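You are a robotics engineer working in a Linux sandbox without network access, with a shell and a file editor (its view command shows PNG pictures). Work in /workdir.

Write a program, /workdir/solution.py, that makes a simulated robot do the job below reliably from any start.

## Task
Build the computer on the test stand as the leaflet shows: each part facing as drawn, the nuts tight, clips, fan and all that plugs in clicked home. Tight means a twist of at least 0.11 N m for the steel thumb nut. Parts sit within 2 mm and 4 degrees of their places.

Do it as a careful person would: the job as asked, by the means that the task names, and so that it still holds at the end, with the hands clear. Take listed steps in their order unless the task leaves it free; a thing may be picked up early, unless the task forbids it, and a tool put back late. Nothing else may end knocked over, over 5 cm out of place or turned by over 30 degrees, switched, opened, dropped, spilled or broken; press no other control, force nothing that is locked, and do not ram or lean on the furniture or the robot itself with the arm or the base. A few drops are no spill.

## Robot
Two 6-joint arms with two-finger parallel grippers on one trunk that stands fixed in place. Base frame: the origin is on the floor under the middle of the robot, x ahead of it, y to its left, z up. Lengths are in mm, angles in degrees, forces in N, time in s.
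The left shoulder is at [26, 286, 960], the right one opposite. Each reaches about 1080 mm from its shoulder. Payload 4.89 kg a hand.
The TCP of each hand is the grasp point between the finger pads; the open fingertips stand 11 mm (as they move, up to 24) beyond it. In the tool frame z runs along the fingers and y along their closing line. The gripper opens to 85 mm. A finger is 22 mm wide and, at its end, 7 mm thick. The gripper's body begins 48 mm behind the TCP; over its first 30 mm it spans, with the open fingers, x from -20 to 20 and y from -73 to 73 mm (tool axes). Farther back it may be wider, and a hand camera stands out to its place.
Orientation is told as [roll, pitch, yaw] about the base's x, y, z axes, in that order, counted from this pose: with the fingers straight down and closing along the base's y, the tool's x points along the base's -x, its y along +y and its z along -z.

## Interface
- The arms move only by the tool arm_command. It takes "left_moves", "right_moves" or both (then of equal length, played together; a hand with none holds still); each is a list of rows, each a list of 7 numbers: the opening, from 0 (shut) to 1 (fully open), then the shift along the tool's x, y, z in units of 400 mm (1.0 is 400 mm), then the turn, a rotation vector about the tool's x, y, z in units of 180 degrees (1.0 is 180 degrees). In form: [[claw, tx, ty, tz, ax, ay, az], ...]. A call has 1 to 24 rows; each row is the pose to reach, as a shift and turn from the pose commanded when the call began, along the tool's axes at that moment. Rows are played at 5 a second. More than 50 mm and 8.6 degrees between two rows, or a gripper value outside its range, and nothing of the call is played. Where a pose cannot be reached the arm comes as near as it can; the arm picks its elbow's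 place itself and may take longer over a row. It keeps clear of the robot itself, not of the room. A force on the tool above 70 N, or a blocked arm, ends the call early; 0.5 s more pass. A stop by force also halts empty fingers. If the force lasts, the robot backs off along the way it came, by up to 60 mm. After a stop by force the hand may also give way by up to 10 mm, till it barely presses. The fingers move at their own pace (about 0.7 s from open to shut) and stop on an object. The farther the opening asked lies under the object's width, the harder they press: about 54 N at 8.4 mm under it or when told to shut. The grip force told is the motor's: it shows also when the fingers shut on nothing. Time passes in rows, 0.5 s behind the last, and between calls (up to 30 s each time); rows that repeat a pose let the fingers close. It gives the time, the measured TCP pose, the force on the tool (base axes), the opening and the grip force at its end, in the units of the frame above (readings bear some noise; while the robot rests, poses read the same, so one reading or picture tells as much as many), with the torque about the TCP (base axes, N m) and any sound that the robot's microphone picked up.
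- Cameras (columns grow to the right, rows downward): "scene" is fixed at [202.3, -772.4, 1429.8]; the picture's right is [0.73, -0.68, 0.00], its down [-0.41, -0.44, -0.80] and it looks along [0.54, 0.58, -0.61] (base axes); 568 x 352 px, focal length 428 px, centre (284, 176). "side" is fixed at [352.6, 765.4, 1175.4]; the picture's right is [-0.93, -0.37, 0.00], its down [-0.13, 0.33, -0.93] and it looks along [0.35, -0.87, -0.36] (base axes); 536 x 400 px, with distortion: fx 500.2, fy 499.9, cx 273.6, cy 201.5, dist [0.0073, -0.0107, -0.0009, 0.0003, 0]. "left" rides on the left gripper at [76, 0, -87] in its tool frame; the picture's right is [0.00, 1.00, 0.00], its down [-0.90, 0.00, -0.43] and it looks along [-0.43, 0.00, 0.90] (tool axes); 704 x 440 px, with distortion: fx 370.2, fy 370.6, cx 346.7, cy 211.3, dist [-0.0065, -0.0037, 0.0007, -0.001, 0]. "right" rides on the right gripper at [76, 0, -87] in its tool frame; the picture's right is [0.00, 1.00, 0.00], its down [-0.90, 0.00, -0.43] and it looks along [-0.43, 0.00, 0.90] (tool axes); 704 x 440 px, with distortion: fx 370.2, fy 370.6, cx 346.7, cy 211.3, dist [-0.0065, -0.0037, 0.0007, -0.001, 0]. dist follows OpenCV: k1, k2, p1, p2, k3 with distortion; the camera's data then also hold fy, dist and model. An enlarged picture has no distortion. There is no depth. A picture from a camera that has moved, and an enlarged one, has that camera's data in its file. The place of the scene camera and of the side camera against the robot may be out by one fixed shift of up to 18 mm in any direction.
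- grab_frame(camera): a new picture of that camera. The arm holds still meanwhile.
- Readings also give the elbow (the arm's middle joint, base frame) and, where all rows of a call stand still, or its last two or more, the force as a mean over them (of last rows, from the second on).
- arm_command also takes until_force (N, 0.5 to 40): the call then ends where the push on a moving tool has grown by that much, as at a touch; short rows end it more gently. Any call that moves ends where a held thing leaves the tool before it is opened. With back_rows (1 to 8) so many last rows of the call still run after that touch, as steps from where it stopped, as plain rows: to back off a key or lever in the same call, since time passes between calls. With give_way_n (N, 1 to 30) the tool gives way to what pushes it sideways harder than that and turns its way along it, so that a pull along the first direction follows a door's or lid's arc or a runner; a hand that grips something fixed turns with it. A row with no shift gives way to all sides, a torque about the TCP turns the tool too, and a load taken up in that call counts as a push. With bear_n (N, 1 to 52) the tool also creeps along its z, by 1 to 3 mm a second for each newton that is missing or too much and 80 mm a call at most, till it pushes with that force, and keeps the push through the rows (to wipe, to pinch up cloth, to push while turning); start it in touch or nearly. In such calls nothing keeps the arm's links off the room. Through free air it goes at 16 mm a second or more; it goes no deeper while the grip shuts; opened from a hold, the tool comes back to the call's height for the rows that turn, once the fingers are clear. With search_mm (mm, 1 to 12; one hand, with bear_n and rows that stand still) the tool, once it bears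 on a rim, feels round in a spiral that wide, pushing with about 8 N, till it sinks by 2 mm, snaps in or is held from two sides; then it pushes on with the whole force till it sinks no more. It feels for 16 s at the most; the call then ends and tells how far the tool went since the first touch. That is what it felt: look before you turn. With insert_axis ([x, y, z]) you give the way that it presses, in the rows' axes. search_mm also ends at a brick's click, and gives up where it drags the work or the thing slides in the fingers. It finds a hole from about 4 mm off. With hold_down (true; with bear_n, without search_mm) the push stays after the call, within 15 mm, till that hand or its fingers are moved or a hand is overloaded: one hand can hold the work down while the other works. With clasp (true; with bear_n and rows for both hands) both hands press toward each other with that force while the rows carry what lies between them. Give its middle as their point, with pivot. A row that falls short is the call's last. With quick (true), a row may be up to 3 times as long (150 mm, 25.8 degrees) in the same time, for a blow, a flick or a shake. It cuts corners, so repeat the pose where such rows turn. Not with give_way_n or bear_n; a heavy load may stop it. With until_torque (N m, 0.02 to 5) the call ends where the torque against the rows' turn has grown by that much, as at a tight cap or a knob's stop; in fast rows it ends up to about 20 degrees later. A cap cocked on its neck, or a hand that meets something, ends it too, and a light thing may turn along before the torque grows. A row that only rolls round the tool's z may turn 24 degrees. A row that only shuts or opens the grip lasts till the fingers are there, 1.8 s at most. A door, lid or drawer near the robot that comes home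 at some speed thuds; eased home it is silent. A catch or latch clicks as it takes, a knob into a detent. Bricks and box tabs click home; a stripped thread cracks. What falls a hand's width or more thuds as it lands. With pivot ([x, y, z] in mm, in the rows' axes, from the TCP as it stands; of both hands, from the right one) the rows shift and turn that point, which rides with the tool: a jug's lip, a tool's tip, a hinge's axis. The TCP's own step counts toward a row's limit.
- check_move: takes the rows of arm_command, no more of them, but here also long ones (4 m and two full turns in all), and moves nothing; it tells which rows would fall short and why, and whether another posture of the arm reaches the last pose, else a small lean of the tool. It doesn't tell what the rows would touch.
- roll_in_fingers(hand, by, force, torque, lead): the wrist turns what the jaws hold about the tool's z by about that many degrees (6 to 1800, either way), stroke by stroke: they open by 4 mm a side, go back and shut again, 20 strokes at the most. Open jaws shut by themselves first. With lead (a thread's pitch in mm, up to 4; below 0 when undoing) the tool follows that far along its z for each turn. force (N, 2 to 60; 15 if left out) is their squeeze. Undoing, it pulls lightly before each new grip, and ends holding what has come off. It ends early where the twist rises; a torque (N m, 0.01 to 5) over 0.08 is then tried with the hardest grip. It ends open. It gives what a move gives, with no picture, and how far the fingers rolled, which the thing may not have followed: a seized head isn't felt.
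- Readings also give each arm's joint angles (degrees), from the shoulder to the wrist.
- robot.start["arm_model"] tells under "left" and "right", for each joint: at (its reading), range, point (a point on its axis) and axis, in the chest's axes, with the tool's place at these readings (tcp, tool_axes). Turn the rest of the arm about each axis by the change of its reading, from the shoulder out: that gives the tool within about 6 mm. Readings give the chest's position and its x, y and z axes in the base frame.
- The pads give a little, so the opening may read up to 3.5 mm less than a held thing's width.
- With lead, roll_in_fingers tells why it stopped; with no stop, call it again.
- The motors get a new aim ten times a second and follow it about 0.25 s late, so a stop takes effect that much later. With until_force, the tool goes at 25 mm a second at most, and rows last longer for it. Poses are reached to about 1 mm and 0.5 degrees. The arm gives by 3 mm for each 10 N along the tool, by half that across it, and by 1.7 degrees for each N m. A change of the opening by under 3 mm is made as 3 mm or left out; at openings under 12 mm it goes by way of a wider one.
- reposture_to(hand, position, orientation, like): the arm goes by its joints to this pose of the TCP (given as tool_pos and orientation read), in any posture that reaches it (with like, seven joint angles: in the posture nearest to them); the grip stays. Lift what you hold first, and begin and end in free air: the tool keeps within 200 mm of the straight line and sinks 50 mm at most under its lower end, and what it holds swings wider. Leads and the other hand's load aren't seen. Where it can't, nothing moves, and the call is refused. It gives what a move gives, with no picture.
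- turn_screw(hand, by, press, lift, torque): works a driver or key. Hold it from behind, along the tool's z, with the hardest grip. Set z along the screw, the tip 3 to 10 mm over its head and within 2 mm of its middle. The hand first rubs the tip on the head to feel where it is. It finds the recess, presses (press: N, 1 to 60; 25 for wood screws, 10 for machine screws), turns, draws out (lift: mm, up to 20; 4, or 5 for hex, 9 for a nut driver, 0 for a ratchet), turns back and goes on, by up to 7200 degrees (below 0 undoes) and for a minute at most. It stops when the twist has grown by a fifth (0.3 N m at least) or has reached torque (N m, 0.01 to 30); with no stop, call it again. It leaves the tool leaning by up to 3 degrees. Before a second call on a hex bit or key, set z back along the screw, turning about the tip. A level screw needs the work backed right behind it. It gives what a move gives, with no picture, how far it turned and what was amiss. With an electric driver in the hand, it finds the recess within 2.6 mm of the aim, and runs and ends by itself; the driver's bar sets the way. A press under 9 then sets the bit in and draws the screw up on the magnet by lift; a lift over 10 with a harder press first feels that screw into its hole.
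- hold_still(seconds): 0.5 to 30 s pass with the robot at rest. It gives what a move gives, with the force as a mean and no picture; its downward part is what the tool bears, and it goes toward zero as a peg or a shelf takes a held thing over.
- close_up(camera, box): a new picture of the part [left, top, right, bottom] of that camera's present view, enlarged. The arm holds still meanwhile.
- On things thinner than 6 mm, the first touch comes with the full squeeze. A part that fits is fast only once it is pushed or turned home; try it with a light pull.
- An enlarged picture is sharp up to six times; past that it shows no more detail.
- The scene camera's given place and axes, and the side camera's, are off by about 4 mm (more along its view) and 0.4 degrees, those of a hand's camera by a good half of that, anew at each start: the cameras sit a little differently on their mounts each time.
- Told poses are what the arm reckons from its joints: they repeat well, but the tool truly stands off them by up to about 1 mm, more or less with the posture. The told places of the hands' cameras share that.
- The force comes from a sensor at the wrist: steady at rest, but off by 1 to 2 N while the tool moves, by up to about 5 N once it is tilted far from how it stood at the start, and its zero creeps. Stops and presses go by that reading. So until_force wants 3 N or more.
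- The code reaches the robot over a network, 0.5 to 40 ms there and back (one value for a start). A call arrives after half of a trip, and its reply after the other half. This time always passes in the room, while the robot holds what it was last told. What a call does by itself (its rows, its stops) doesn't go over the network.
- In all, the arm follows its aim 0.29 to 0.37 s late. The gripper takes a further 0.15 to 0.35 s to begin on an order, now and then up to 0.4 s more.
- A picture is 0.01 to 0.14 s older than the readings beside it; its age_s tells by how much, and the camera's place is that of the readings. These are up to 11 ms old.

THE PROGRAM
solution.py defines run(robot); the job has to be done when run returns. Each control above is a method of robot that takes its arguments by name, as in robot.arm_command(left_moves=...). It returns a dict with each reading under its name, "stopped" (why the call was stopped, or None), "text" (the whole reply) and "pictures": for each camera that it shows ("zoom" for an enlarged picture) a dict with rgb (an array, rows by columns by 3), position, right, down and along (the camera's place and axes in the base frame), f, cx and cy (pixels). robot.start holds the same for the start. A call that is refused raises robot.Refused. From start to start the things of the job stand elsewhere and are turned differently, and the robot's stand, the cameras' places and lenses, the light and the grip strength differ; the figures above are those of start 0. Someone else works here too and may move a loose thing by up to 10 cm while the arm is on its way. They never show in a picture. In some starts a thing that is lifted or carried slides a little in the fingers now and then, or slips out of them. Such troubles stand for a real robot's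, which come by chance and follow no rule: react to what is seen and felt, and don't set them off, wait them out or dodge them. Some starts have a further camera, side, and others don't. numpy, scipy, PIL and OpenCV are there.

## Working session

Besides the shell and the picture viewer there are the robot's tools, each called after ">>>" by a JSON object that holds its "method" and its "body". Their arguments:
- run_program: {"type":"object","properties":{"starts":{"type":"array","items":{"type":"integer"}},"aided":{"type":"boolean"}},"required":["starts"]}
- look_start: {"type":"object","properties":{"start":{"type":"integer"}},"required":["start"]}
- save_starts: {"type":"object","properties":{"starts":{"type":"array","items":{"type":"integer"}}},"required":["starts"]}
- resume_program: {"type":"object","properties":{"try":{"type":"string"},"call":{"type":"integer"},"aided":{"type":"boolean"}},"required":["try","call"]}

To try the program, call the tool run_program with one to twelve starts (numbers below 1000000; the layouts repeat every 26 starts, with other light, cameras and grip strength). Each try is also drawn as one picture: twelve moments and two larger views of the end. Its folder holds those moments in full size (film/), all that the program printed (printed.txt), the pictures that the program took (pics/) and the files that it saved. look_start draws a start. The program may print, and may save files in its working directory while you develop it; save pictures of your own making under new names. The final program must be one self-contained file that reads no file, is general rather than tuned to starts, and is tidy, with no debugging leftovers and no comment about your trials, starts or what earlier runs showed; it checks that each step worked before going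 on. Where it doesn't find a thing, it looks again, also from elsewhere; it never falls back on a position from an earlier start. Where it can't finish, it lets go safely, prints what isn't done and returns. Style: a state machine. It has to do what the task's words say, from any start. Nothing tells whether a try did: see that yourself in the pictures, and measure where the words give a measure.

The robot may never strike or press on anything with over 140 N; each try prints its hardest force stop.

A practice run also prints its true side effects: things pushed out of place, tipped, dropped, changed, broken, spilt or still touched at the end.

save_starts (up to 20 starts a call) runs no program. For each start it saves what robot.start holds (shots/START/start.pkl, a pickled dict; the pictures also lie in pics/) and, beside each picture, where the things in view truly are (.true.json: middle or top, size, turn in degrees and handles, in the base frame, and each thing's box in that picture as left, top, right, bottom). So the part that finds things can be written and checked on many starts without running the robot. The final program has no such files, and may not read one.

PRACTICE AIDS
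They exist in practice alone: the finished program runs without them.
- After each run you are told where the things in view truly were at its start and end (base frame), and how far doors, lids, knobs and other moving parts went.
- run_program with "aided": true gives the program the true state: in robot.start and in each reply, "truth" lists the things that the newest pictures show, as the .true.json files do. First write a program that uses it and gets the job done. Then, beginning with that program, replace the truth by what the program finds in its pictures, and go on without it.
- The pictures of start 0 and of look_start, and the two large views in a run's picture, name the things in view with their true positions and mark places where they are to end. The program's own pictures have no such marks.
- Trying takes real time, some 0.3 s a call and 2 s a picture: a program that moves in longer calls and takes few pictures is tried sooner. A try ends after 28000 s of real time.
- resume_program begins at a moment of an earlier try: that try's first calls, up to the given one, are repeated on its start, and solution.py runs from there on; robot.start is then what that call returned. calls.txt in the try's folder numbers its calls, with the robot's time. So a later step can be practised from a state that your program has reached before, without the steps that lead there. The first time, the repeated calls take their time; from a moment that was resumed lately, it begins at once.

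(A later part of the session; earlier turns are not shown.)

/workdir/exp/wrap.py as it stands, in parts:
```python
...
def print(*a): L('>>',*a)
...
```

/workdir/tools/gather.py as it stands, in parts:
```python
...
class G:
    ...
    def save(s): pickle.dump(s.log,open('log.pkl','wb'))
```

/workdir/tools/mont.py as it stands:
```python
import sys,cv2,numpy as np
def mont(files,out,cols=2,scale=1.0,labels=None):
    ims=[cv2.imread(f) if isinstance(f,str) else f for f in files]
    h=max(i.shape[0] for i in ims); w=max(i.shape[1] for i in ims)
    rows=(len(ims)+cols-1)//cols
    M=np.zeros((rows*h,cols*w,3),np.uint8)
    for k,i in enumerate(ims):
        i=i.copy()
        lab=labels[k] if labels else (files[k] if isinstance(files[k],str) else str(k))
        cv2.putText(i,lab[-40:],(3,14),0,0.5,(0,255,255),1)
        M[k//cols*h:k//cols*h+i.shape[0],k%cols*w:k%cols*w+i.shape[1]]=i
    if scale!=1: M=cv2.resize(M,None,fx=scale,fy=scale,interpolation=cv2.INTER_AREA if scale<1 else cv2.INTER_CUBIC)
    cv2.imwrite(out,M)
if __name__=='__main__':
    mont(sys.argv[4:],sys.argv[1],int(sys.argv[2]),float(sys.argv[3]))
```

```bash
cd /workdir && grep -n ">>\|STOP\|fitted\|thud" runs/049_start56/log.txt | cut -c1-170 | head -80; cat src/i_scene.py
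```

```text
71:[152] >> pick: the fingers did not shut on the part as planned
83:[165] >> pick: the fingers did not shut on the part as planned
94:[178] >> pick: the fingers met something on their way
105:[192] >> pick: the fingers met something on their way
116:[206] >> pick: the fingers met something on their way
127:[221] >> pick: the fingers met something on their way
138:[235] >> pick: the fingers met something on their way
149:[249] >> pick: the fingers met something on their way
168:[271] >> pick: the fingers did not shut on the part as planned
179:[284] >> pick: the fingers met something on their way
190:[297] >> pick: the fingers met something on their way
201:[311] >> pick: the fingers met something on their way
212:[326] >> pick: the fingers met something on their way
223:[340] >> pick: the fingers met something on their way
234:[353] >> pick: the fingers met something on their way
245:[367] >> pick: the fingers met something on their way
259:[382] >> locate: no hand gets at the power module
282:[409] >> mainboard fitted
317:[468] >> thumb nut fitted
351:[607] >> thumb nut fitted
383:[663] >> thumb nut fitted
414:[751] >> thumb nut fitted
436:[780]      seek [1.1 0.5 2.1] [-0.3  0.5 -0.2] F [-0.6  0.   1.3] STOPPED
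440:[788]      seek [1.1 1.5 2.1] [-0.3  0.1 -0.4] F [-0.8 -0.8  2.7] STOPPED
443:[791] >> insert: the processor stands 2.2 mm over its seat
465:[815] STOP stopped in row 4 (right hand): the held thing left the tool; the commanded pose is now the measured one
478:[834] >> insert: the processor stands 2.8 mm over its seat
480:[835] STOP stopped in row 4 (right hand): the held thing left the tool; the commanded pose is now the measured one
481:[835] >> recover: the right arm was stopped: stopped in row 4 (right hand): the held thing left the tool; the commanded pose is now the measured one
493:[849] >> processor fitted
502:[858] STOP stopped in row 2 (right hand): the force on the tool passed its limit at 70 N (the readings are from after the stop); the commanded pose is now the measure
504:[858] >> pick: the right arm was stopped: stopped in row 2 (right hand): the force on the tool passed its limit at 70 N (the readings are from after the stop); the co
516:[864] >> locate: no hand gets at the storage stick
602:[916] >> storage stick fitted
633:[936] >> insert: the right arm does not settle
664:[955]      seek [-0.7 -0.8  3.3] [-1.2  0.4  0.3] F [-0.2  0.4  0. ] STOPPED
670:[959]      seek [-1.5 -1.1  3.5] [-0.8 -0.4  0.3] F [-0.2  0.5 -2. ] STOPPED
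673:[961]      seek [-0.6 -1.5  3.3] [-0.9  0.7  0.2] F [-0.5  1.1 -0.2] STOPPED
676:[963]      seek [-1.2 -1.4  3.2] [-1.  -0.1 -0. ] F [0.  0.8 0.5] STOPPED
679:[965]      seek [-0.4 -1.5  3.2] [-0.9  0.7  0.4] F [-0.1  0.6 -0.1] STOPPED
685:[969]      seek [-0.4 -0.9  3. ] [-0.8  0.7  0.3] F [0.4 0.4 0.2] STOPPED
692:[972] >> insert: the cooler stands 2.9 mm over its seat
722:[990] >> cooler fitted
772:[1019] >> cooler clip fitted
846:[1064] >> cooler clip fitted
891:[1090] >> fan fitted
934:[1116]      seek [-0.1  0.1  5.5] [-0.8  0.3  0.1] F [ 0.2 -0.9  1. ] STOPPED
937:[1118]      seek [-0.2 -0.3  5.4] [-0.1  0.3  0.1] F [-0.8 -0.9  2. ] STOPPED
940:[1120]      seek [-0.2 -0.3  5.4] [-0.   0.3  0.1] F [ 0.4 -0.3  2.5] STOPPED
959:[1129] >> memory module fitted
1005:[1157]      seek [-0.2  0.2  5.2] [-0.1  0.   0.2] F [-1.8 -0.3 -0.8] STOPPED
1008:[1159]      seek [-0.3  0.1  5.2] [-0.1  0.   0.2] F [0.8 0.3 0.9] STOPPED
1032:[1172] >> memory module fitted
1041:[1176] >> locate: no hand gets at the power module
1051:[1180] >> locate: no hand gets at the power module
1061:[1184] >> locate: no hand gets at the power module
1071:[1188] >> locate: no hand gets at the power module
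1081:[1192] >> locate: no hand gets at the power module
1091:[1196] >> locate: no hand gets at the power module
1101:[1200] >> locate: no hand gets at the power module
1111:[1204] >> locate: no hand gets at the power module
1121:[1208] >> locate: no hand gets at the power module
1131:[1212] >> locate: no hand gets at the power module
1141:[1216] >> locate: no hand gets at the power module
1151:[1220] >> locate: no hand gets at the power module
1161:[1224] >> locate: no hand gets at the power module
1163:[1224] >> not done: power module, network card, graphics card, diagnostic card, beeper, coin cell


# ----------------------------------------------------------------------------
# The scene: what is where.
# ----------------------------------------------------------------------------

# Boxes in the stand's frame: the benches, the wall, the leaflet's prop, and the neighbours' work on either side.
KEEP_OUT = [((-2000, 2000), (-262, 600), (-740, 0)), ((-2000, 2000), (322, 600), (0, 1200)),
            ((-215, 205), (160, 330), (0, 55)), ((-215, 205), (215, 330), (0, 150)),
            ((-1200, -535), (-230, 330), (0, 55)), ((-1200, -600), (120, 330), (0, 280)),
            ((-1250, -690), (-190, 330), (0, 420)), ((575, 1200), (-330, 100), (0, 45))]
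BENCH_AREA = ((-530, 580), (-275, 300))
FREE_BENCH = ((-452, 462), (-240, 280), (0, 0))
SPOT_YAWS = 12
USUAL_BENCH_HEIGHT = 740.0
CERTAIN, SURE, LIKELY, POSSIBLE = 0.75, 0.42, 0.28, 0.2
# The share of its edges that close views confirm of a thing that is really there.
CRISP = 0.46


class Thing:
    """A thing that was found; seat is its place once it is fitted, and stuck tells that no hand got at it."""

    def __init__(self, kind, placed, score=1.0):
        self.kind, self.pose, self.score = kind, placed, score
        self.seat, self.held, self.exact, self.stuck = None, False, False, False
        self.failed_grasps = []

    @property
    def centre(self):
        return apply(self.pose, self.kind.shape.centre)

    @property
    def body(self):
        return self.kind.shape, self.pose

    @property
    def loose(self):
        return bool(self.kind.grips) and self.seat is None and not self.held

    @property
    def movable(self):
        return self.loose and not self.stuck

    def boxes(self):
        return Boxes.at(self.kind.shape.hull, self.pose)


class Scene:
    """All that is known to be on the bench or in a hand, and the places at which a sighting proved false."""

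    def __init__(self, stand):
        self.stand, self.leaflet = Thing(STAND, stand), Thing(LEAFLET, stand @ LEAFLET_BY_STAND)
        self.things = [self.stand, self.leaflet]
        self.false_sightings = []

    @property
    def level(self):
        return self.stand.pose[2, 3]

    def local(self, points):
        return apply(inverse(self.stand.pose), points)

    def of_kind(self, kind):
        return [thing for thing in self.things if thing.kind is kind]

    def missing(self, kind, score=0.0):
        """How many of a kind are not known with at least that score."""
        return kind.count - sum(thing.score >= score for thing in self.of_kind(kind))

    def near(self, point, gap, but=None):
        """The things, not in a hand, that may come within a gap of a point."""
        return [thing for thing in self.things
                if thing is not but and not thing.held and length(thing.centre - point) < gap + thing.kind.shape.radius]

    def obstacles(self, but=()):
        return Boxes.joined([Boxes.at(KEEP_OUT, self.stand.pose)] + [t.boxes() for t in self.things if t not in but and not t.held])

    def occluders(self, kind, placed, but=None):
        return [thing.body for thing in self.near(apply(placed, kind.shape.centre), kind.shape.radius + 15, but)]

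    def plausible(self, kind, placed, but=None):
        """Whether a pose is on the bench or on something, and sunk neither into it nor into another thing."""
        centre = apply(placed, kind.shape.centre)
        lowest = apply(placed, kind.shape.vertices)[:, 2].min() - self.level
        if not (self.on_bench(centre) and -5 < lowest < 85):
            return False
        near = self.near(centre, kind.shape.radius + 10, but)
        boxes = Boxes.at(kind.shape.hull, placed, 0)
        if lowest > 23 and all(thing is self.leaflet or boxes.gaps(thing.boxes(), 9)[0] >= 9 for thing in near):
            return False
        on_leaflet = apply(inverse(self.leaflet.pose), centre)
        if abs(on_leaflet[0]) < 205 and on_leaflet[2] < 1:
            return False
        points = apply(placed, kind.shape.inside) + 2.5 * EZ * bool(kind.grips)
        rivals = [thing for thing in near if kind in FIXTURES or thing.kind not in FIXTURES + [PEDESTAL]]
        return all(thing.kind.shape.holds(apply(inverse(thing.pose), points)).mean() < 0.15 for thing in rivals)

    def loose_in(self, boxes, but=None):
        """The loose things that reach into boxes, the highest first."""
        return sorted((thing for thing in self.things if thing.movable and thing is not but and thing.boxes().gaps(boxes, 1)[0] < 0),
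                      key=lambda thing: -thing.centre[2])

    def lying_on(self, thing):
        """The loose thing that would be lifted along with this one, if any."""
        def overlap(lifted, still):
            return -Boxes.at(lifted.kind.shape.hull, shifted(lifted.pose, EZ * vec(4, 9, 16)[:, None]), 0).gaps(still.boxes(), 1)[0]

        near = [other for other in self.near(thing.centre, thing.kind.shape.radius, thing) if other.movable]
        return next((other for other in near if overlap(thing, other) > max(1.5, overlap(other, thing) + 0.5)), None)

    def free_spots(self, thing, up, shoulders):
        """Poses, in rounds of SPOT_YAWS, in which a thing can lie with a direction of its own up, and their costs.

        Spots cost more where only one arm reaches them, and near the bench's edge for what may roll.
        """
        attitude = thing.kind.shape.resting(up)
        places, costs = self._places_on_rest(thing) if thing.kind is BOARD else self._free_places(thing, attitude)
        costs += sum(np.maximum(length((places - shoulder)[:, :2]) - 860, 0) / 12 for shoulder in shoulders)
        if thing.kind.turns == ROUND and abs(up[2]) < 0.5:
            costs += np.maximum(FREE_BENCH[1][0] + 50 - self.local(places)[:, 1], 0) / 8
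        best = []
        for k in np.argsort(costs)[:np.isfinite(costs).sum()]:
            if len(best) < 50 and np.sum(length(places[best] - places[k]) < 70) < (50 if thing.kind is BOARD else 8):
                best.append(k)
        spots = pose(places[best, None], self.stand.pose[:3, :3] @ yaws(SPOT_YAWS)) @ attitude
        spots, costs = spots.reshape(-1, 4, 4), np.repeat(costs[best], SPOT_YAWS)
        if thing.kind is BOARD:
            around = [Boxes.at(KEEP_OUT[1:], self.stand.pose)] + [t.boxes() for t in self.things if t.kind not in (BOARD, REST)]
            gaps = Boxes.at(BOARD.shape.hull[:2], spots).gaps(Boxes.joined(around), 6)
            costs += np.where(gaps > 1, 6 / np.maximum(gaps, 1), np.inf)
        return spots, costs

    def _places_on_rest(self, board):
        """Points on the board's rest, which is under where the board has lain unless it was seen, and their costs."""
        middle = next((rest.centre for rest in self.of_kind(REST)), board.centre)
        shifts = np.array([(x, y, 0) for x in range(-45, 46, 15) for y in range(-45, 46, 15)])
        return middle * (1, 1, 0) + (self.level + REST.shape.high[2]) * EZ + shifts, length(shifts) / 25

    def _free_places(self, thing, attitude):
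        """Points on the bench, the rack and the block, and their costs by the room that they leave round a thing."""
        radius = length(apply(attitude, thing.kind.shape.vertices)[:, :2]).max()
        places, rooms = [], []
        for ground in [None] + [holder for holder in self.things if holder.kind in (RACK, BLOCK)]:
            xs, ys, (_, top) = ground.kind.shape.spans[0] if ground else FREE_BENCH
            axes = [np.linspace(low + 0.8 * radius + 6, high - 0.8 * radius - 6, int((high - low) / 15)) for low, high in (xs, ys)]
            grid = apply((ground or self.stand).pose, list(itertools.product(*axes, [top])))
            around = [Boxes.at(KEEP_OUT[1:], self.stand.pose)] + [t.boxes() for t in self.things if t not in (thing, ground)]
            if ground and radius < 20:
                around.append(Boxes.at(ground.kind.shape.spans[1:], ground.pose))
            if not ground or 1.6 * radius + 12 < min(np.ptp(xs), np.ptp(ys)):
                places.append(grid)
                rooms.append(Boxes.at([((0, 0), (0, 0), (-top, 60))], pose(grid)).gaps(Boxes.joined(around), radius + 32) - radius)
        places, rooms = np.concatenate(places), np.concatenate(rooms)
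        costs = 80 / np.maximum(rooms, 1) + length(places - self.stand.pose[:3, 3]) / 200 + 20 * (length((places - thing.centre)[:, :2]) < 50)
        return places, np.where(rooms > 3, costs, np.inf)

    def meeting_places(self):
        """Points at which two hands may meet, and their costs: low over the bench and far from its edge is best."""
        places = np.array(list(itertools.product((-400, -290, -190, 0, 190, 290, 400), (-330, -195, -135, -70), (75, 125, 190))))
        costs = places[:, 2] / 60 + (np.maximum(-places[:, 1] - 110, 0) / 70) ** 2 + (places[:, 0] == 0)
        return apply(self.stand.pose, places), costs

    def covered(self, point, view):
        """Whether a view shows known parts round a point: they hide it, or their colours are what is seen there."""
        pixels, distances = view.project(point + 4.5 * direction(np.arange(0, 360, 60)))
        depth, owner, colour, normal = trace([thing.body for thing in self.near(point, 10) if thing.kind.grips], view, pixels)
        explained = colour_match(view.sample(pixels), expected_features(colour, normal)) > 0.55
        return np.mean((owner >= 0) & (explained | (depth < distances - 3))) > 0.6

    def on_bench(self, points):
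        x, y, _ = np.moveaxis(self.local(points), -1, 0)
        return (BENCH_AREA[0][0] < x) & (x < BENCH_AREA[0][1]) & (BENCH_AREA[1][0] < y) & (y < BENCH_AREA[1][1])

    def shows(self, view, points):
        """Which points are on the bench and not hidden from a view by the leaflet."""
        eye, ends = (apply(inverse(self.leaflet.pose), place) for place in (view.position, points))
        crossing = eye + (ends - eye) * eye[2] / (eye[2] - ends[..., 2:])
        hidden = (eye[2] * ends[..., 2] < 0) & (np.abs(crossing[..., 0]) < 208) & (crossing[..., 1] > 10)
        return self.on_bench(points) & ~hidden

    def _candidates(self, kinds, sights, all_ups):
        """Template matches on the bench and, for what may have fallen, on the mainboard."""
        found = candidates(kinds, sights, all_ups, self.shows)
        for board in self.of_kind(BOARD) * all_ups:
            radius = BOARD.shape.radius
            raised = [(view, apply(board.pose, 2 * EZ), radius) for view, middle, reach in sights if length(middle - board.centre) < reach + radius]
            on_board = candidates([kind for kind in kinds if kind in PARTS[1:]], raised, True,
                                  lambda view, points: np.all(np.abs(apply(inverse(board.pose), points)) < BOARD.shape.high + 5, -1))
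            found = {kind: matches + on_board.get(kind, []) for kind, matches in found.items()}
        return found

    def _comb(self, kind, sights):
        """The best find, if any, of a thing that may lean on others or lie on top of them, in sights of one place."""
        views, (_, middle, radius) = [view for view, _, _ in sights], sights[0]
        for view in views:
            view.discount([thing.body for thing in self.things if thing.kind.grips and not thing.held])
        ground, apart = middle * (1, 1, 0) + self.level * EZ, max(0.3 * kind.shape.radius, 9)
        false, tried, best = [place for false_kind, place in self.false_sightings if false_kind is kind], [], (POSSIBLE, None)
        for _, start, _ in leaning_candidates(kind, views, ground, radius, range(0, 72, 4 * kind.cell + 2), self.shows):
            centre = apply(start, kind.shape.centre)
            if sum(length(centre - place) < apart for place in tried) < 6:
                tried.append(centre)
                score, placed = refine(kind, start, views, self.occluders(kind, start), 2.5 * kind.cell + 2)
                refuted = any(length(apply(placed, kind.shape.centre) - place) < 6 for place in false)
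                if score > best[0] and not refuted and self.plausible(kind, placed):
                    best = score, placed
            if len(tried) == 40 or best[0] > CERTAIN:
                break
        return [] if best[1] is None else [Thing(kind, best[1], best[0])]

    def discover(self, sights, kinds, all_ups=False, lost=None):
        """Look in the sights for the things of these kinds that are not known for sure, and hardest for a lost kind."""
        views, kinds = [view for view, _, _ in sights], [kind for kind in kinds if self.missing(kind, SURE) > 0]
        for kind, matches in self._candidates(kinds, sights, all_ups).items():
            wanted, apart = self.missing(kind, SURE), max(0.3 * kind.shape.radius, 9)
            known = [thing.centre for thing in self.of_kind(kind) if thing.score >= SURE and not thing.held]
            known += [place for false_kind, place in self.false_sightings if false_kind is kind]
            found, tried = [thing for thing in self.of_kind(kind) if thing.score < SURE], []
            self.things = [thing for thing in self.things if thing not in found]
            if kind is lost and kind.grips and sights:
                found += self._comb(kind, sights)
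            matches.sort(key=lambda match: -match[0] * kind.likelihood(match[1])
                         * (0.4 if self.covered(apply(match[1], kind.shape.centre), match[2]) else 1))
            for _, start, view in matches:
                centre = apply(start, kind.shape.centre)
                sure = [thing.centre for thing in found if thing.score >= SURE]
                if len(sure) >= wanted or len(tried) >= 3 * wanted + (16 if all_ups else 6):
                    break
                if any(length((centre - place)[:2]) < apart for place in known + sure):
                    continue
                if any(shift < 4 and turn < 15 for shift, turn in (distance(start, other) for other in tried)):
                    continue
                tried.append(start)
                chosen = [view] + best_views([v for v in views if v is not view], centre, 2 + 2 * (kind.cell > 2))
                score, placed = refine(kind, start, chosen, self.occluders(kind, start), 2.5 * kind.cell + 2)
                score *= 0.6 if kind.cell == 1 and self.covered(centre, view) else 1
                if score > POSSIBLE and self.plausible(kind, placed):
                    found.append(Thing(kind, placed, score))
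            for thing in sorted(found, key=lambda thing: -thing.score):
                if self.missing(kind) > 0 and self.plausible(kind, thing.pose):
                    thing.pose = nut_way_round(thing.pose, EZ) if kind is NUT else thing.pose
                    self.things.append(thing)

    def relocate(self, thing, views, least):
        """Fit a loose thing exactly to close views.  Tells whether it is there, with at least that share of its edges."""
        kind, others = thing.kind, self.occluders(thing.kind, thing.pose, thing)

        def fitted(start, reach, thorough):
            score, placed = refine(kind, start, views, others, reach, thorough)
            return score * self.plausible(kind, placed, thing), placed

        best = fitted(thing.pose, 7, True)
        if best[0] < 0.55:
            ground = thing.centre * (1, 1, 0) + EZ * max(apply(thing.pose, kind.shape.vertices)[:, 2].min(), self.level)
            matches = candidates([kind], [(view, ground, 12 + 0.5 * kind.shape.radius) for view in views], True)[kind]
            starts = [start for _, start, _ in matches[:4]] + [shifted(thing.pose, rise * EZ) for rise in (7, -7)]
            starts += look_alikes(kind, best[1])
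            starts += [shifted(best[1], way * (2 + 2 * kind.cell) * axis) for axis in best[1][:3, :3].T for way in (1, -1)]
            starts += [spun(kind, best[1], rot(axis, lean)) for axis in (EX, EY, EZ) for lean in (18, -18) if abs(best[1][2, :3] @ axis) < 0.8]
            tries = [fitted(start, 2.5 * kind.cell + 2, False) for start in starts]
            for _, start in sorted(tries, key=lambda result: -result[0])[:2]:
                best = max(best, fitted(start, 2, True), key=lambda result: result[0])
        score, placed = best
        edges = kind.faint * edge_quality(kind.shape, placed, views, others, budget=200, tolerance=0.5)[0]
        if score < POSSIBLE or edges < least:
            return False
        thing.score, thing.exact = max(score, SURE) if edges >= CRISP else LIKELY, True
        if kind is NUT:
            placed = nut_way_round(placed, thing.pose[:3, 2] + 0.1 * EZ)
        thing.pose = clip_way_round(placed, views) if kind is CLIP else placed
        return True

    def unstick(self):
        """Something has been taken away, so each thing deserves a new try."""
        for thing in self.things:
            thing.stuck = False

    def nearest_loose(self, thing):
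        """The loose thing that lies nearest to a thing, if it is within a hand's width."""
        gaps = {other: other.boxes().gaps(thing.boxes(), 40)[0] for other in self.things if other.movable and other is not thing}
        return min((other for other in gaps if gaps[other] < 40), key=gaps.get, default=None)

    def find_pedestal(self, sights):
        """The processor's pedestal is under it if that lies high with nothing else to bear it; else it shows."""
        for processor in self.of_kind(PROCESSOR):
            under = pose(processor.centre * (1, 1, 0) + self.level * EZ, rot(EZ, heading(processor.pose[:3, 0])))
            if processor.pose[2, 3] > self.level + 8 and self.plausible(PEDESTAL, under, processor):
                self.things.append(Thing(PEDESTAL, under))
        self.discover(sights, [PEDESTAL])

    def fit_leaflet(self, views):
        start = self.stand.pose @ LEAFLET_BY_STAND
        prior = start, stiffness((15, 5, 0.3), (0.3, 0.2, 2), self.stand.pose)
        self.leaflet.pose = fit_shape(LEAFLET.shape, start, views, 16, prior, budget=100, finest=2).pose


def find_stand(views):
    """The stand's pose in pictures from high above, or None."""
    sights = [(view, view.on_level(view.centre, USUAL_BENCH_HEIGHT), 420) for view in views]
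    results = []
    for _, start, view in candidates([STAND], sights)[STAND][:5]:
        chosen = [view] + best_views([v for v in views if v is not view], start[:3, 3], 2)
        placed = fit_shape(STAND.shape, start, chosen, 16, (start, stiffness(30, (0.3, 0.3, 10))), budget=200, finest=3).pose
        results.append((judge(STAND, placed, chosen, ()), placed))
    score, placed = max(results, key=lambda result: result[0], default=(0, None))
    return placed if score > POSSIBLE else None


def bench_gain(views, stand=None):
    """The gains that make the commonest greyish colour, round the stand if that is known, the bench's grey."""
    places = [(x, y, 0) for x in range(-400, 400, 12) for y in range(-240, 110, 12) if x < -135 or y < -125]
    colours = []
    for view in views:
        pixels = np.mgrid[:view.width:9, :view.height:9].reshape(2, -1).T if stand is None else view.project(apply(stand, places))[0]
        pixels = pixels[view.holds(pixels) & ~view.behind_fingers(pixels)].astype(int)
        colours.append(cv2.blur(view.rgb, (5, 5))[pixels[:, 1], pixels[:, 0]])
    colours = np.concatenate(colours).astype(float)
    colours = colours[::1 + len(colours) // 800]
    features = colour_features(colours) * (0.4, 1, 1)
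    alike = length(features[:, None] - features) < 0.05
    greyish = length(features[:, 1:]) < 0.3
    return np.float32(BENCH / np.median(colours[alike[(alike.sum(1) * greyish).argmax()]], axis=0))
```

```bash
cd /workdir && tools/lg 049_start56 752 870 200; ls runs/049_start56/o | head -100 | tr '\n' ' '
```

```text
[757]   relocate processor True 0.73 [-140.6 -167.1   13.7][ -0.7   2.4 116.4] moved [-0.4  0.1  0.8] err 
[757]   way_to_seat r13/t10/w38 in part [ 0.  -1.3 23.1][180.  10. -90.] 0.6s
[757] PICK processor step 5 t=1821 cpu=91 
[761]   pregrasp [-0.   1.  -1.5] open 51.5
[763]   feel {'until_force': 6} False [-0.2 -0.6 -0.2] F [-0.2  0.1 -0.6]
[764]   grips True 37.6 37.5
[765]   grips True 37.6 37.5
[765] INSERT processor step 5 t=1842 cpu=91 r5/t10/w38 in part [ 0.  -1.3 23.1][180.  10. -90.]
[770]   register [-0.5  0.3  0.9] [-0.   0.2  0.1]
[770]   register [-0.4  0.2 -0.5] [ 0.2  0.1 -0. ]
[770]   held 2 0.80 change in tool [ 0.2  0.1 -0.5] [ 2.9 -0.9 -0.6]
[772]   feel {'until_force': 4.0} True [ 0.4 -0.   6.2] F [-0.3  0.   1.9]
[773]      at [-0.  -0.2  2. ] [-0.4  0.2 -0.1] F [-0.5 -1.6  9.1] 
[774]      at [-0.  -0.1  1.9] [-0.5 -0.  -0. ] F [ 0.4 -0.3 15.3] 
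[776]      seek [-0.2 -1.6  2. ] [-0.1  0.3 -0. ] F [-1.7  4.4  9.8] 
[778]      seek [-0.2  1.1  2.2] [-0.5  0.3 -0.3] F [-1.9 -7.4  8.7] 
[780]      seek [1.1 0.5 2.1] [-0.3  0.5 -0.2] F [-0.6  0.   1.3] STOPPED
[782]      seek [-1.9 -0.1  2.4] [ 0.1 -0.4 -0.4] F [5.1 1.3 7.1] 
[784]      seek [ 1.  -1.1  2.2] [-0.1  0.1 -0.2] F [-6.6  2.   8. ] 
[786]      seek [-1.2  1.6  2.3] [-0.2 -0.3 -0.3] F [ 1.3 -4.4  8.7] 
[788]      seek [1.1 1.5 2.1] [-0.3  0.1 -0.4] F [-0.8 -0.8  2.7] STOPPED
[790]      seek [-1.7 -1.3  2.3] [ 0.1 -0.2 -0. ] F [2.5 3.2 7.5] 
[790]   seek False
[791] >> insert: the processor stands 2.2 mm over its seat
[792]   way_over NONE 0.0s
[792] PUT_DOWN processor step 5 t=1892 cpu=92 r41/t10/w38 in part [ 1.3 -0.7 22.7][177.    9.1 -90.6]
[794]   feel {'until_force': 4.0} True [0.1 0.2 6.4] F [-0.3 -0.2  1. ]
[797] CHOOSE processor step 5 t=1902 cpu=92 
[797] LOCATE processor step 5 t=1902 cpu=92 
[801]   relocate processor True 0.84 [  -2.7 -142.3    0.1][-2.2  0.2 32.3] moved [-0.1  0.4 -3.7] err 
[801]   way_to_seat r18/t8/w33 in part [ 0.   0.9 26.9][180.  10. -90.] 0.0s
[801] PICK processor step 5 t=1910 cpu=92 
[803]   pregrasp [ 0.1  0.3 -0.3] open 47.1
[806]   feel {'until_force': 6} False [ 0.6 -0.2 -0.1] F [-0.8  0.5  0.8]
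[807]   grips True 32.3 33.1
[808]   grips True 32.3 33.1
[808] INSERT processor step 5 t=1922 cpu=93 r3/t10/w33 in part [ 0.   0.9 26.9][180.  10. -90.]
[813]   register [-0.8  0.6  1. ] [-0.   0.1  0.1]
[813]   register [-0.5  0.5 -0.5] [ 0.2  0.1 -0. ]
[813]   held 2 0.77 change in tool [1.4 0.1 0.2] [ 0.1 -2.8  0.3]
[815] STOP stopped in row 4 (right hand): the held thing left the tool; the commanded pose is now the measured one
[815]   feel {'until_force': 4.0} True [0.2 0.2 7. ] F [-1.7 -1.   3.8]
[816]      at [-0.2 -0.1  2.7] [ 0.2 -0.  -0.1] F [-2.3 -1.5  9.9] 
[817]      at [-0.1 -0.1  2.5] [-0.  -0.  -0.1] F [-1.1 -0.5 15.4] 
[819]      seek [-0.  -1.7  2.5] [ 0.2  0.1 -0.1] F [-0.7  3.9  9.4] 
[821]      seek [0.3 1.6 2.6] [-0.4  0.1 -0.1] F [-0.9 -5.2  9.2] 
[823]      seek [2.2 0.7 2.3] [-0.   0.4 -0. ] F [-5.5 -0.1  9.9] 
[825]      seek [-2.8 -0.   2.5] [-0.1 -0.2 -0.1] F [ 3.1 -0.4  8.3] 
[827]      seek [ 1.3 -1.3  2.6] [0.1 0.4 0. ] F [-4.   2.9  9.3] 
[829]      seek [-1.6  1.4  2.5] [-0.3 -0.1 -0.1] F [ 2.1 -3.6  9. ] 
[831]      seek [1.7 1.9 2.5] [-0.3  0.3 -0. ] F [-4.3 -3.5  9.9] 
[833]      seek [-2.1 -1.1  2.6] [ 0.2 -0.  -0.1] F [1.3 2.6 8.4] 
[833]   seek False
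[834] >> insert: the processor stands 2.8 mm over its seat
[835] STOP stopped in row 4 (right hand): the held thing left the tool; the commanded pose is now the measured one
[835] >> recover: the right arm was stopped: stopped in row 4 (right hand): the held thing left the tool; the commanded pose is now the measured one
[836] CHOOSE  step 5 t=1971 cpu=93 
[836] SEARCH  step 5 t=1971 cpu=93 
[841]   discovered [('processor', 0.54, [-23, 48, 28])] missing []
[841] CHOOSE  step 5 t=1981 cpu=100 
[841] LOCATE processor step 5 t=1981 cpu=100 
[845]   relocate processor True 0.66 [-22.5  49.   24.8][ 0.1 -0.5 -0.1] moved [ 0.9 -0.2 -0.9] err 
[845] CHECK processor step 5 t=1995 cpu=101 
[849]   register [-0.6  0.7  0.9] [0.1 0.2 0. ]
[849]   register [-0.9 -0.8  1. ] [-0.3 -0.1 -0. ]
[849]   seat error [0.6 0.1 0.6]
[849] >> processor fitted
[849] CHOOSE  step 6 t=2004 cpu=101 
[849] LOCATE storage stick step 6 t=2004 cpu=101 
[853]   relocate storage stick True 0.52 [ 216.9 -164.1   -1.1][ 9.1  1.7 12.1] moved [-3.4  0.5 -2.7] err 
[853]   way_to_seat r12/t9/w22 in part [-2.5 -0.  30.6][180.   0.   0.] 0.4s
[853] PICK storage stick step 6 t=2013 cpu=104 
[855]   pregrasp [ 1.   1.9 -0.3] open 36.1
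[857]   feel {'until_force': 6} False [-0.4 -0.2  0. ] F [-0.4 -0.5  0.8]
[858] STOP stopped in row 2 (right hand): the force on the tool passed its limit at 70 N (the readings are from after the stop); the commanded pose is now the measured one
[858] >> pick: the right arm was stopped: stopped in row 2 (right hand): the force on the tool passed its limit at 70 N (the readings are from after the stop); the commanded pose is now the measured o
[860] CHOOSE storage stick step 6 t=2030 cpu=104 
[860] LOCATE storage stick step 6 t=2030 cpu=104 
[864]   relocate storage stick True 0.69 [ 213.6 -140.9   -2.1][0.6 3.5 5.9] moved [23.9  3.3 -1. ] err 
[864]   way_to_seat NONE 0.0s
[864]   way_to_nudge NONE 2.0s
[864]   way_aside NONE 2.3s
[864] >> locate: no hand gets at the storage stick
[864] CHOOSE  step 6 t=2039 cpu=109 
[864] LOCATE storage stick step 6 t=2039 cpu=109 
[868]   relocate storage stick False 0.69 [ 213.6 -140.9   -2.1][0.6 3.5 5.9] moved [0. 0. 0.] err 
[868] CHOOSE  step 6 t=2051 cpu=111 
[868] SEARCH  step 6 t=2051 cpu=111 
0085_01_loc_thumb_nut.jpg 0087_02_pre_thumb_nut.jpg 0100_03_loc_thumb_nut.jpg 0102_04_pre_thumb_nut.jpg 0115_05_loc_beeper.jpg 0117_06_pre_beeper.jpg 0130_07_loc_diagnostic_card.jpg 0132_08_pre_diagnostic_card.jpg 0145_09_loc_power_module.jpg 0147_10_pre_power_module.jpg 0158_11_loc_power_module.jpg 0160_12_pre_power_module.jpg 0171_13_loc_power_module.jpg 0173_14_pre_power_module.jpg 0184_15_loc_power_module.jpg 0186_16_pre_power_module.jpg 0199_17_loc_power_module.jpg 0201_18_pre_power_module.jpg 0212_19_loc_power_module.jpg 0214_20_pre_power_module.jpg 0228_21_loc_power_module.jpg 0230_22_pre_power_module.jpg 0241_23_loc_power_module.jpg 0244_24_pre_power_module.jpg 0255_25_search.jpg 0259_26_loc_power_module.jpg 0263_27_loc_power_module.jpg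 0265_28_pre_power_module.jpg 0277_29_loc_power_module.jpg 0279_30_pre_power_module.jpg 0290_31_loc_power_module.jpg 0292_32_pre_power_module.jpg 0304_33_loc_power_module.jpg 0306_34_pre_power_module.jpg 0317_35_loc_power_module.jpg 0319_36_pre_power_module.jpg 0332_37_loc_power_module.jpg 0334_38_pre_power_module.jpg 0346_39_loc_power_module.jpg 0348_40_pre_power_module.jpg 0359_41_loc_power_module.jpg 0361_42_pre_power_module.jpg 0374_43_search.jpg 0378_44_loc_power_module.jpg 0382_45_loc_power_module.jpg 0388_46_loc_mainboard.jpg 0390_47_pre_mainboard.jpg 0401_48_held_mainboard.jpg 0409_49_seat_mainboard.jpg 0413_50_search.jpg 0417_51_loc_thumb_nut.jpg 0419_52_pre_thumb_nut.jpg 0428_53_held_thumb_nut.jpg 0468_54_seat_thumb_nut.jpg 0472_55_loc_thumb_nut.jpg 0475_56_pre_thumb_nut.jpg 0485_57_held_thumb_nut.jpg 0607_58_seat_thumb_nut.jpg 0611_59_loc_thumb_nut.jpg 0615_60_pre_thumb_nut.jpg 0627_61_held_thumb_nut.jpg 0663_62_seat_thumb_nut.jpg 0668_63_loc_thumb_nut.jpg 0672_64_pre_thumb_nut.jpg 0683_65_held_thumb_nut.jpg 0751_66_seat_thumb_nut.jpg 0757_67_loc_processor.jpg 0761_68_pre_processor.jpg 0770_69_held_processor.jpg 0801_70_loc_processor.jpg 0803_71_pre_processor.jpg 0813_72_held_processor.jpg 0841_73_search.jpg 0845_74_loc_processor.jpg 0849_75_seat_processor.jpg 0853_76_loc_storage_stick.jpg 0855_77_pre_storage_stick.jpg 0864_78_loc_storage_stick.jpg 0868_79_loc_storage_stick.jpg 0872_80_search.jpg 0876_81_loc_storage_stick.jpg 0878_82_pre_storage_stick.jpg 0891_83_loc_storage_stick.jpg 0893_84_pre_storage_stick.jpg 0906_85_held_storage_stick.jpg 0916_86_seat_storage_stick.jpg 0920_87_loc_cooler.jpg 0922_88_pre_cooler.jpg 0933_89_held_cooler.jpg 0944_90_held_cooler.jpg 0980_91_held_cooler.jpg 0990_92_seat_cooler.jpg 0996_93_loc_cooler_clip.jpg 0998_94_pre_cooler_clip.jpg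 1008_95_held_cooler_clip.jpg 1019_96_seat_cooler_clip.jpg 1024_97_loc_cooler_clip.jpg 1028_98_pre_cooler_clip.jpg 1038_00_pre_cooler_clip.jpg 1038_99_held_cooler_clip.jpg 
```

```bash
cd /workdir && python tools/mont.py /tmp/m.jpg 1 1.0 runs/049_start56/o/0770* runs/049_start56/o/0813* runs/049_start56/o/0849* && python -c "
from PIL import Image; im=Image.open('/tmp/m.jpg'); print(im.size); im.save('/tmp/m.png')"
```

```text
(1408, 1320)
```

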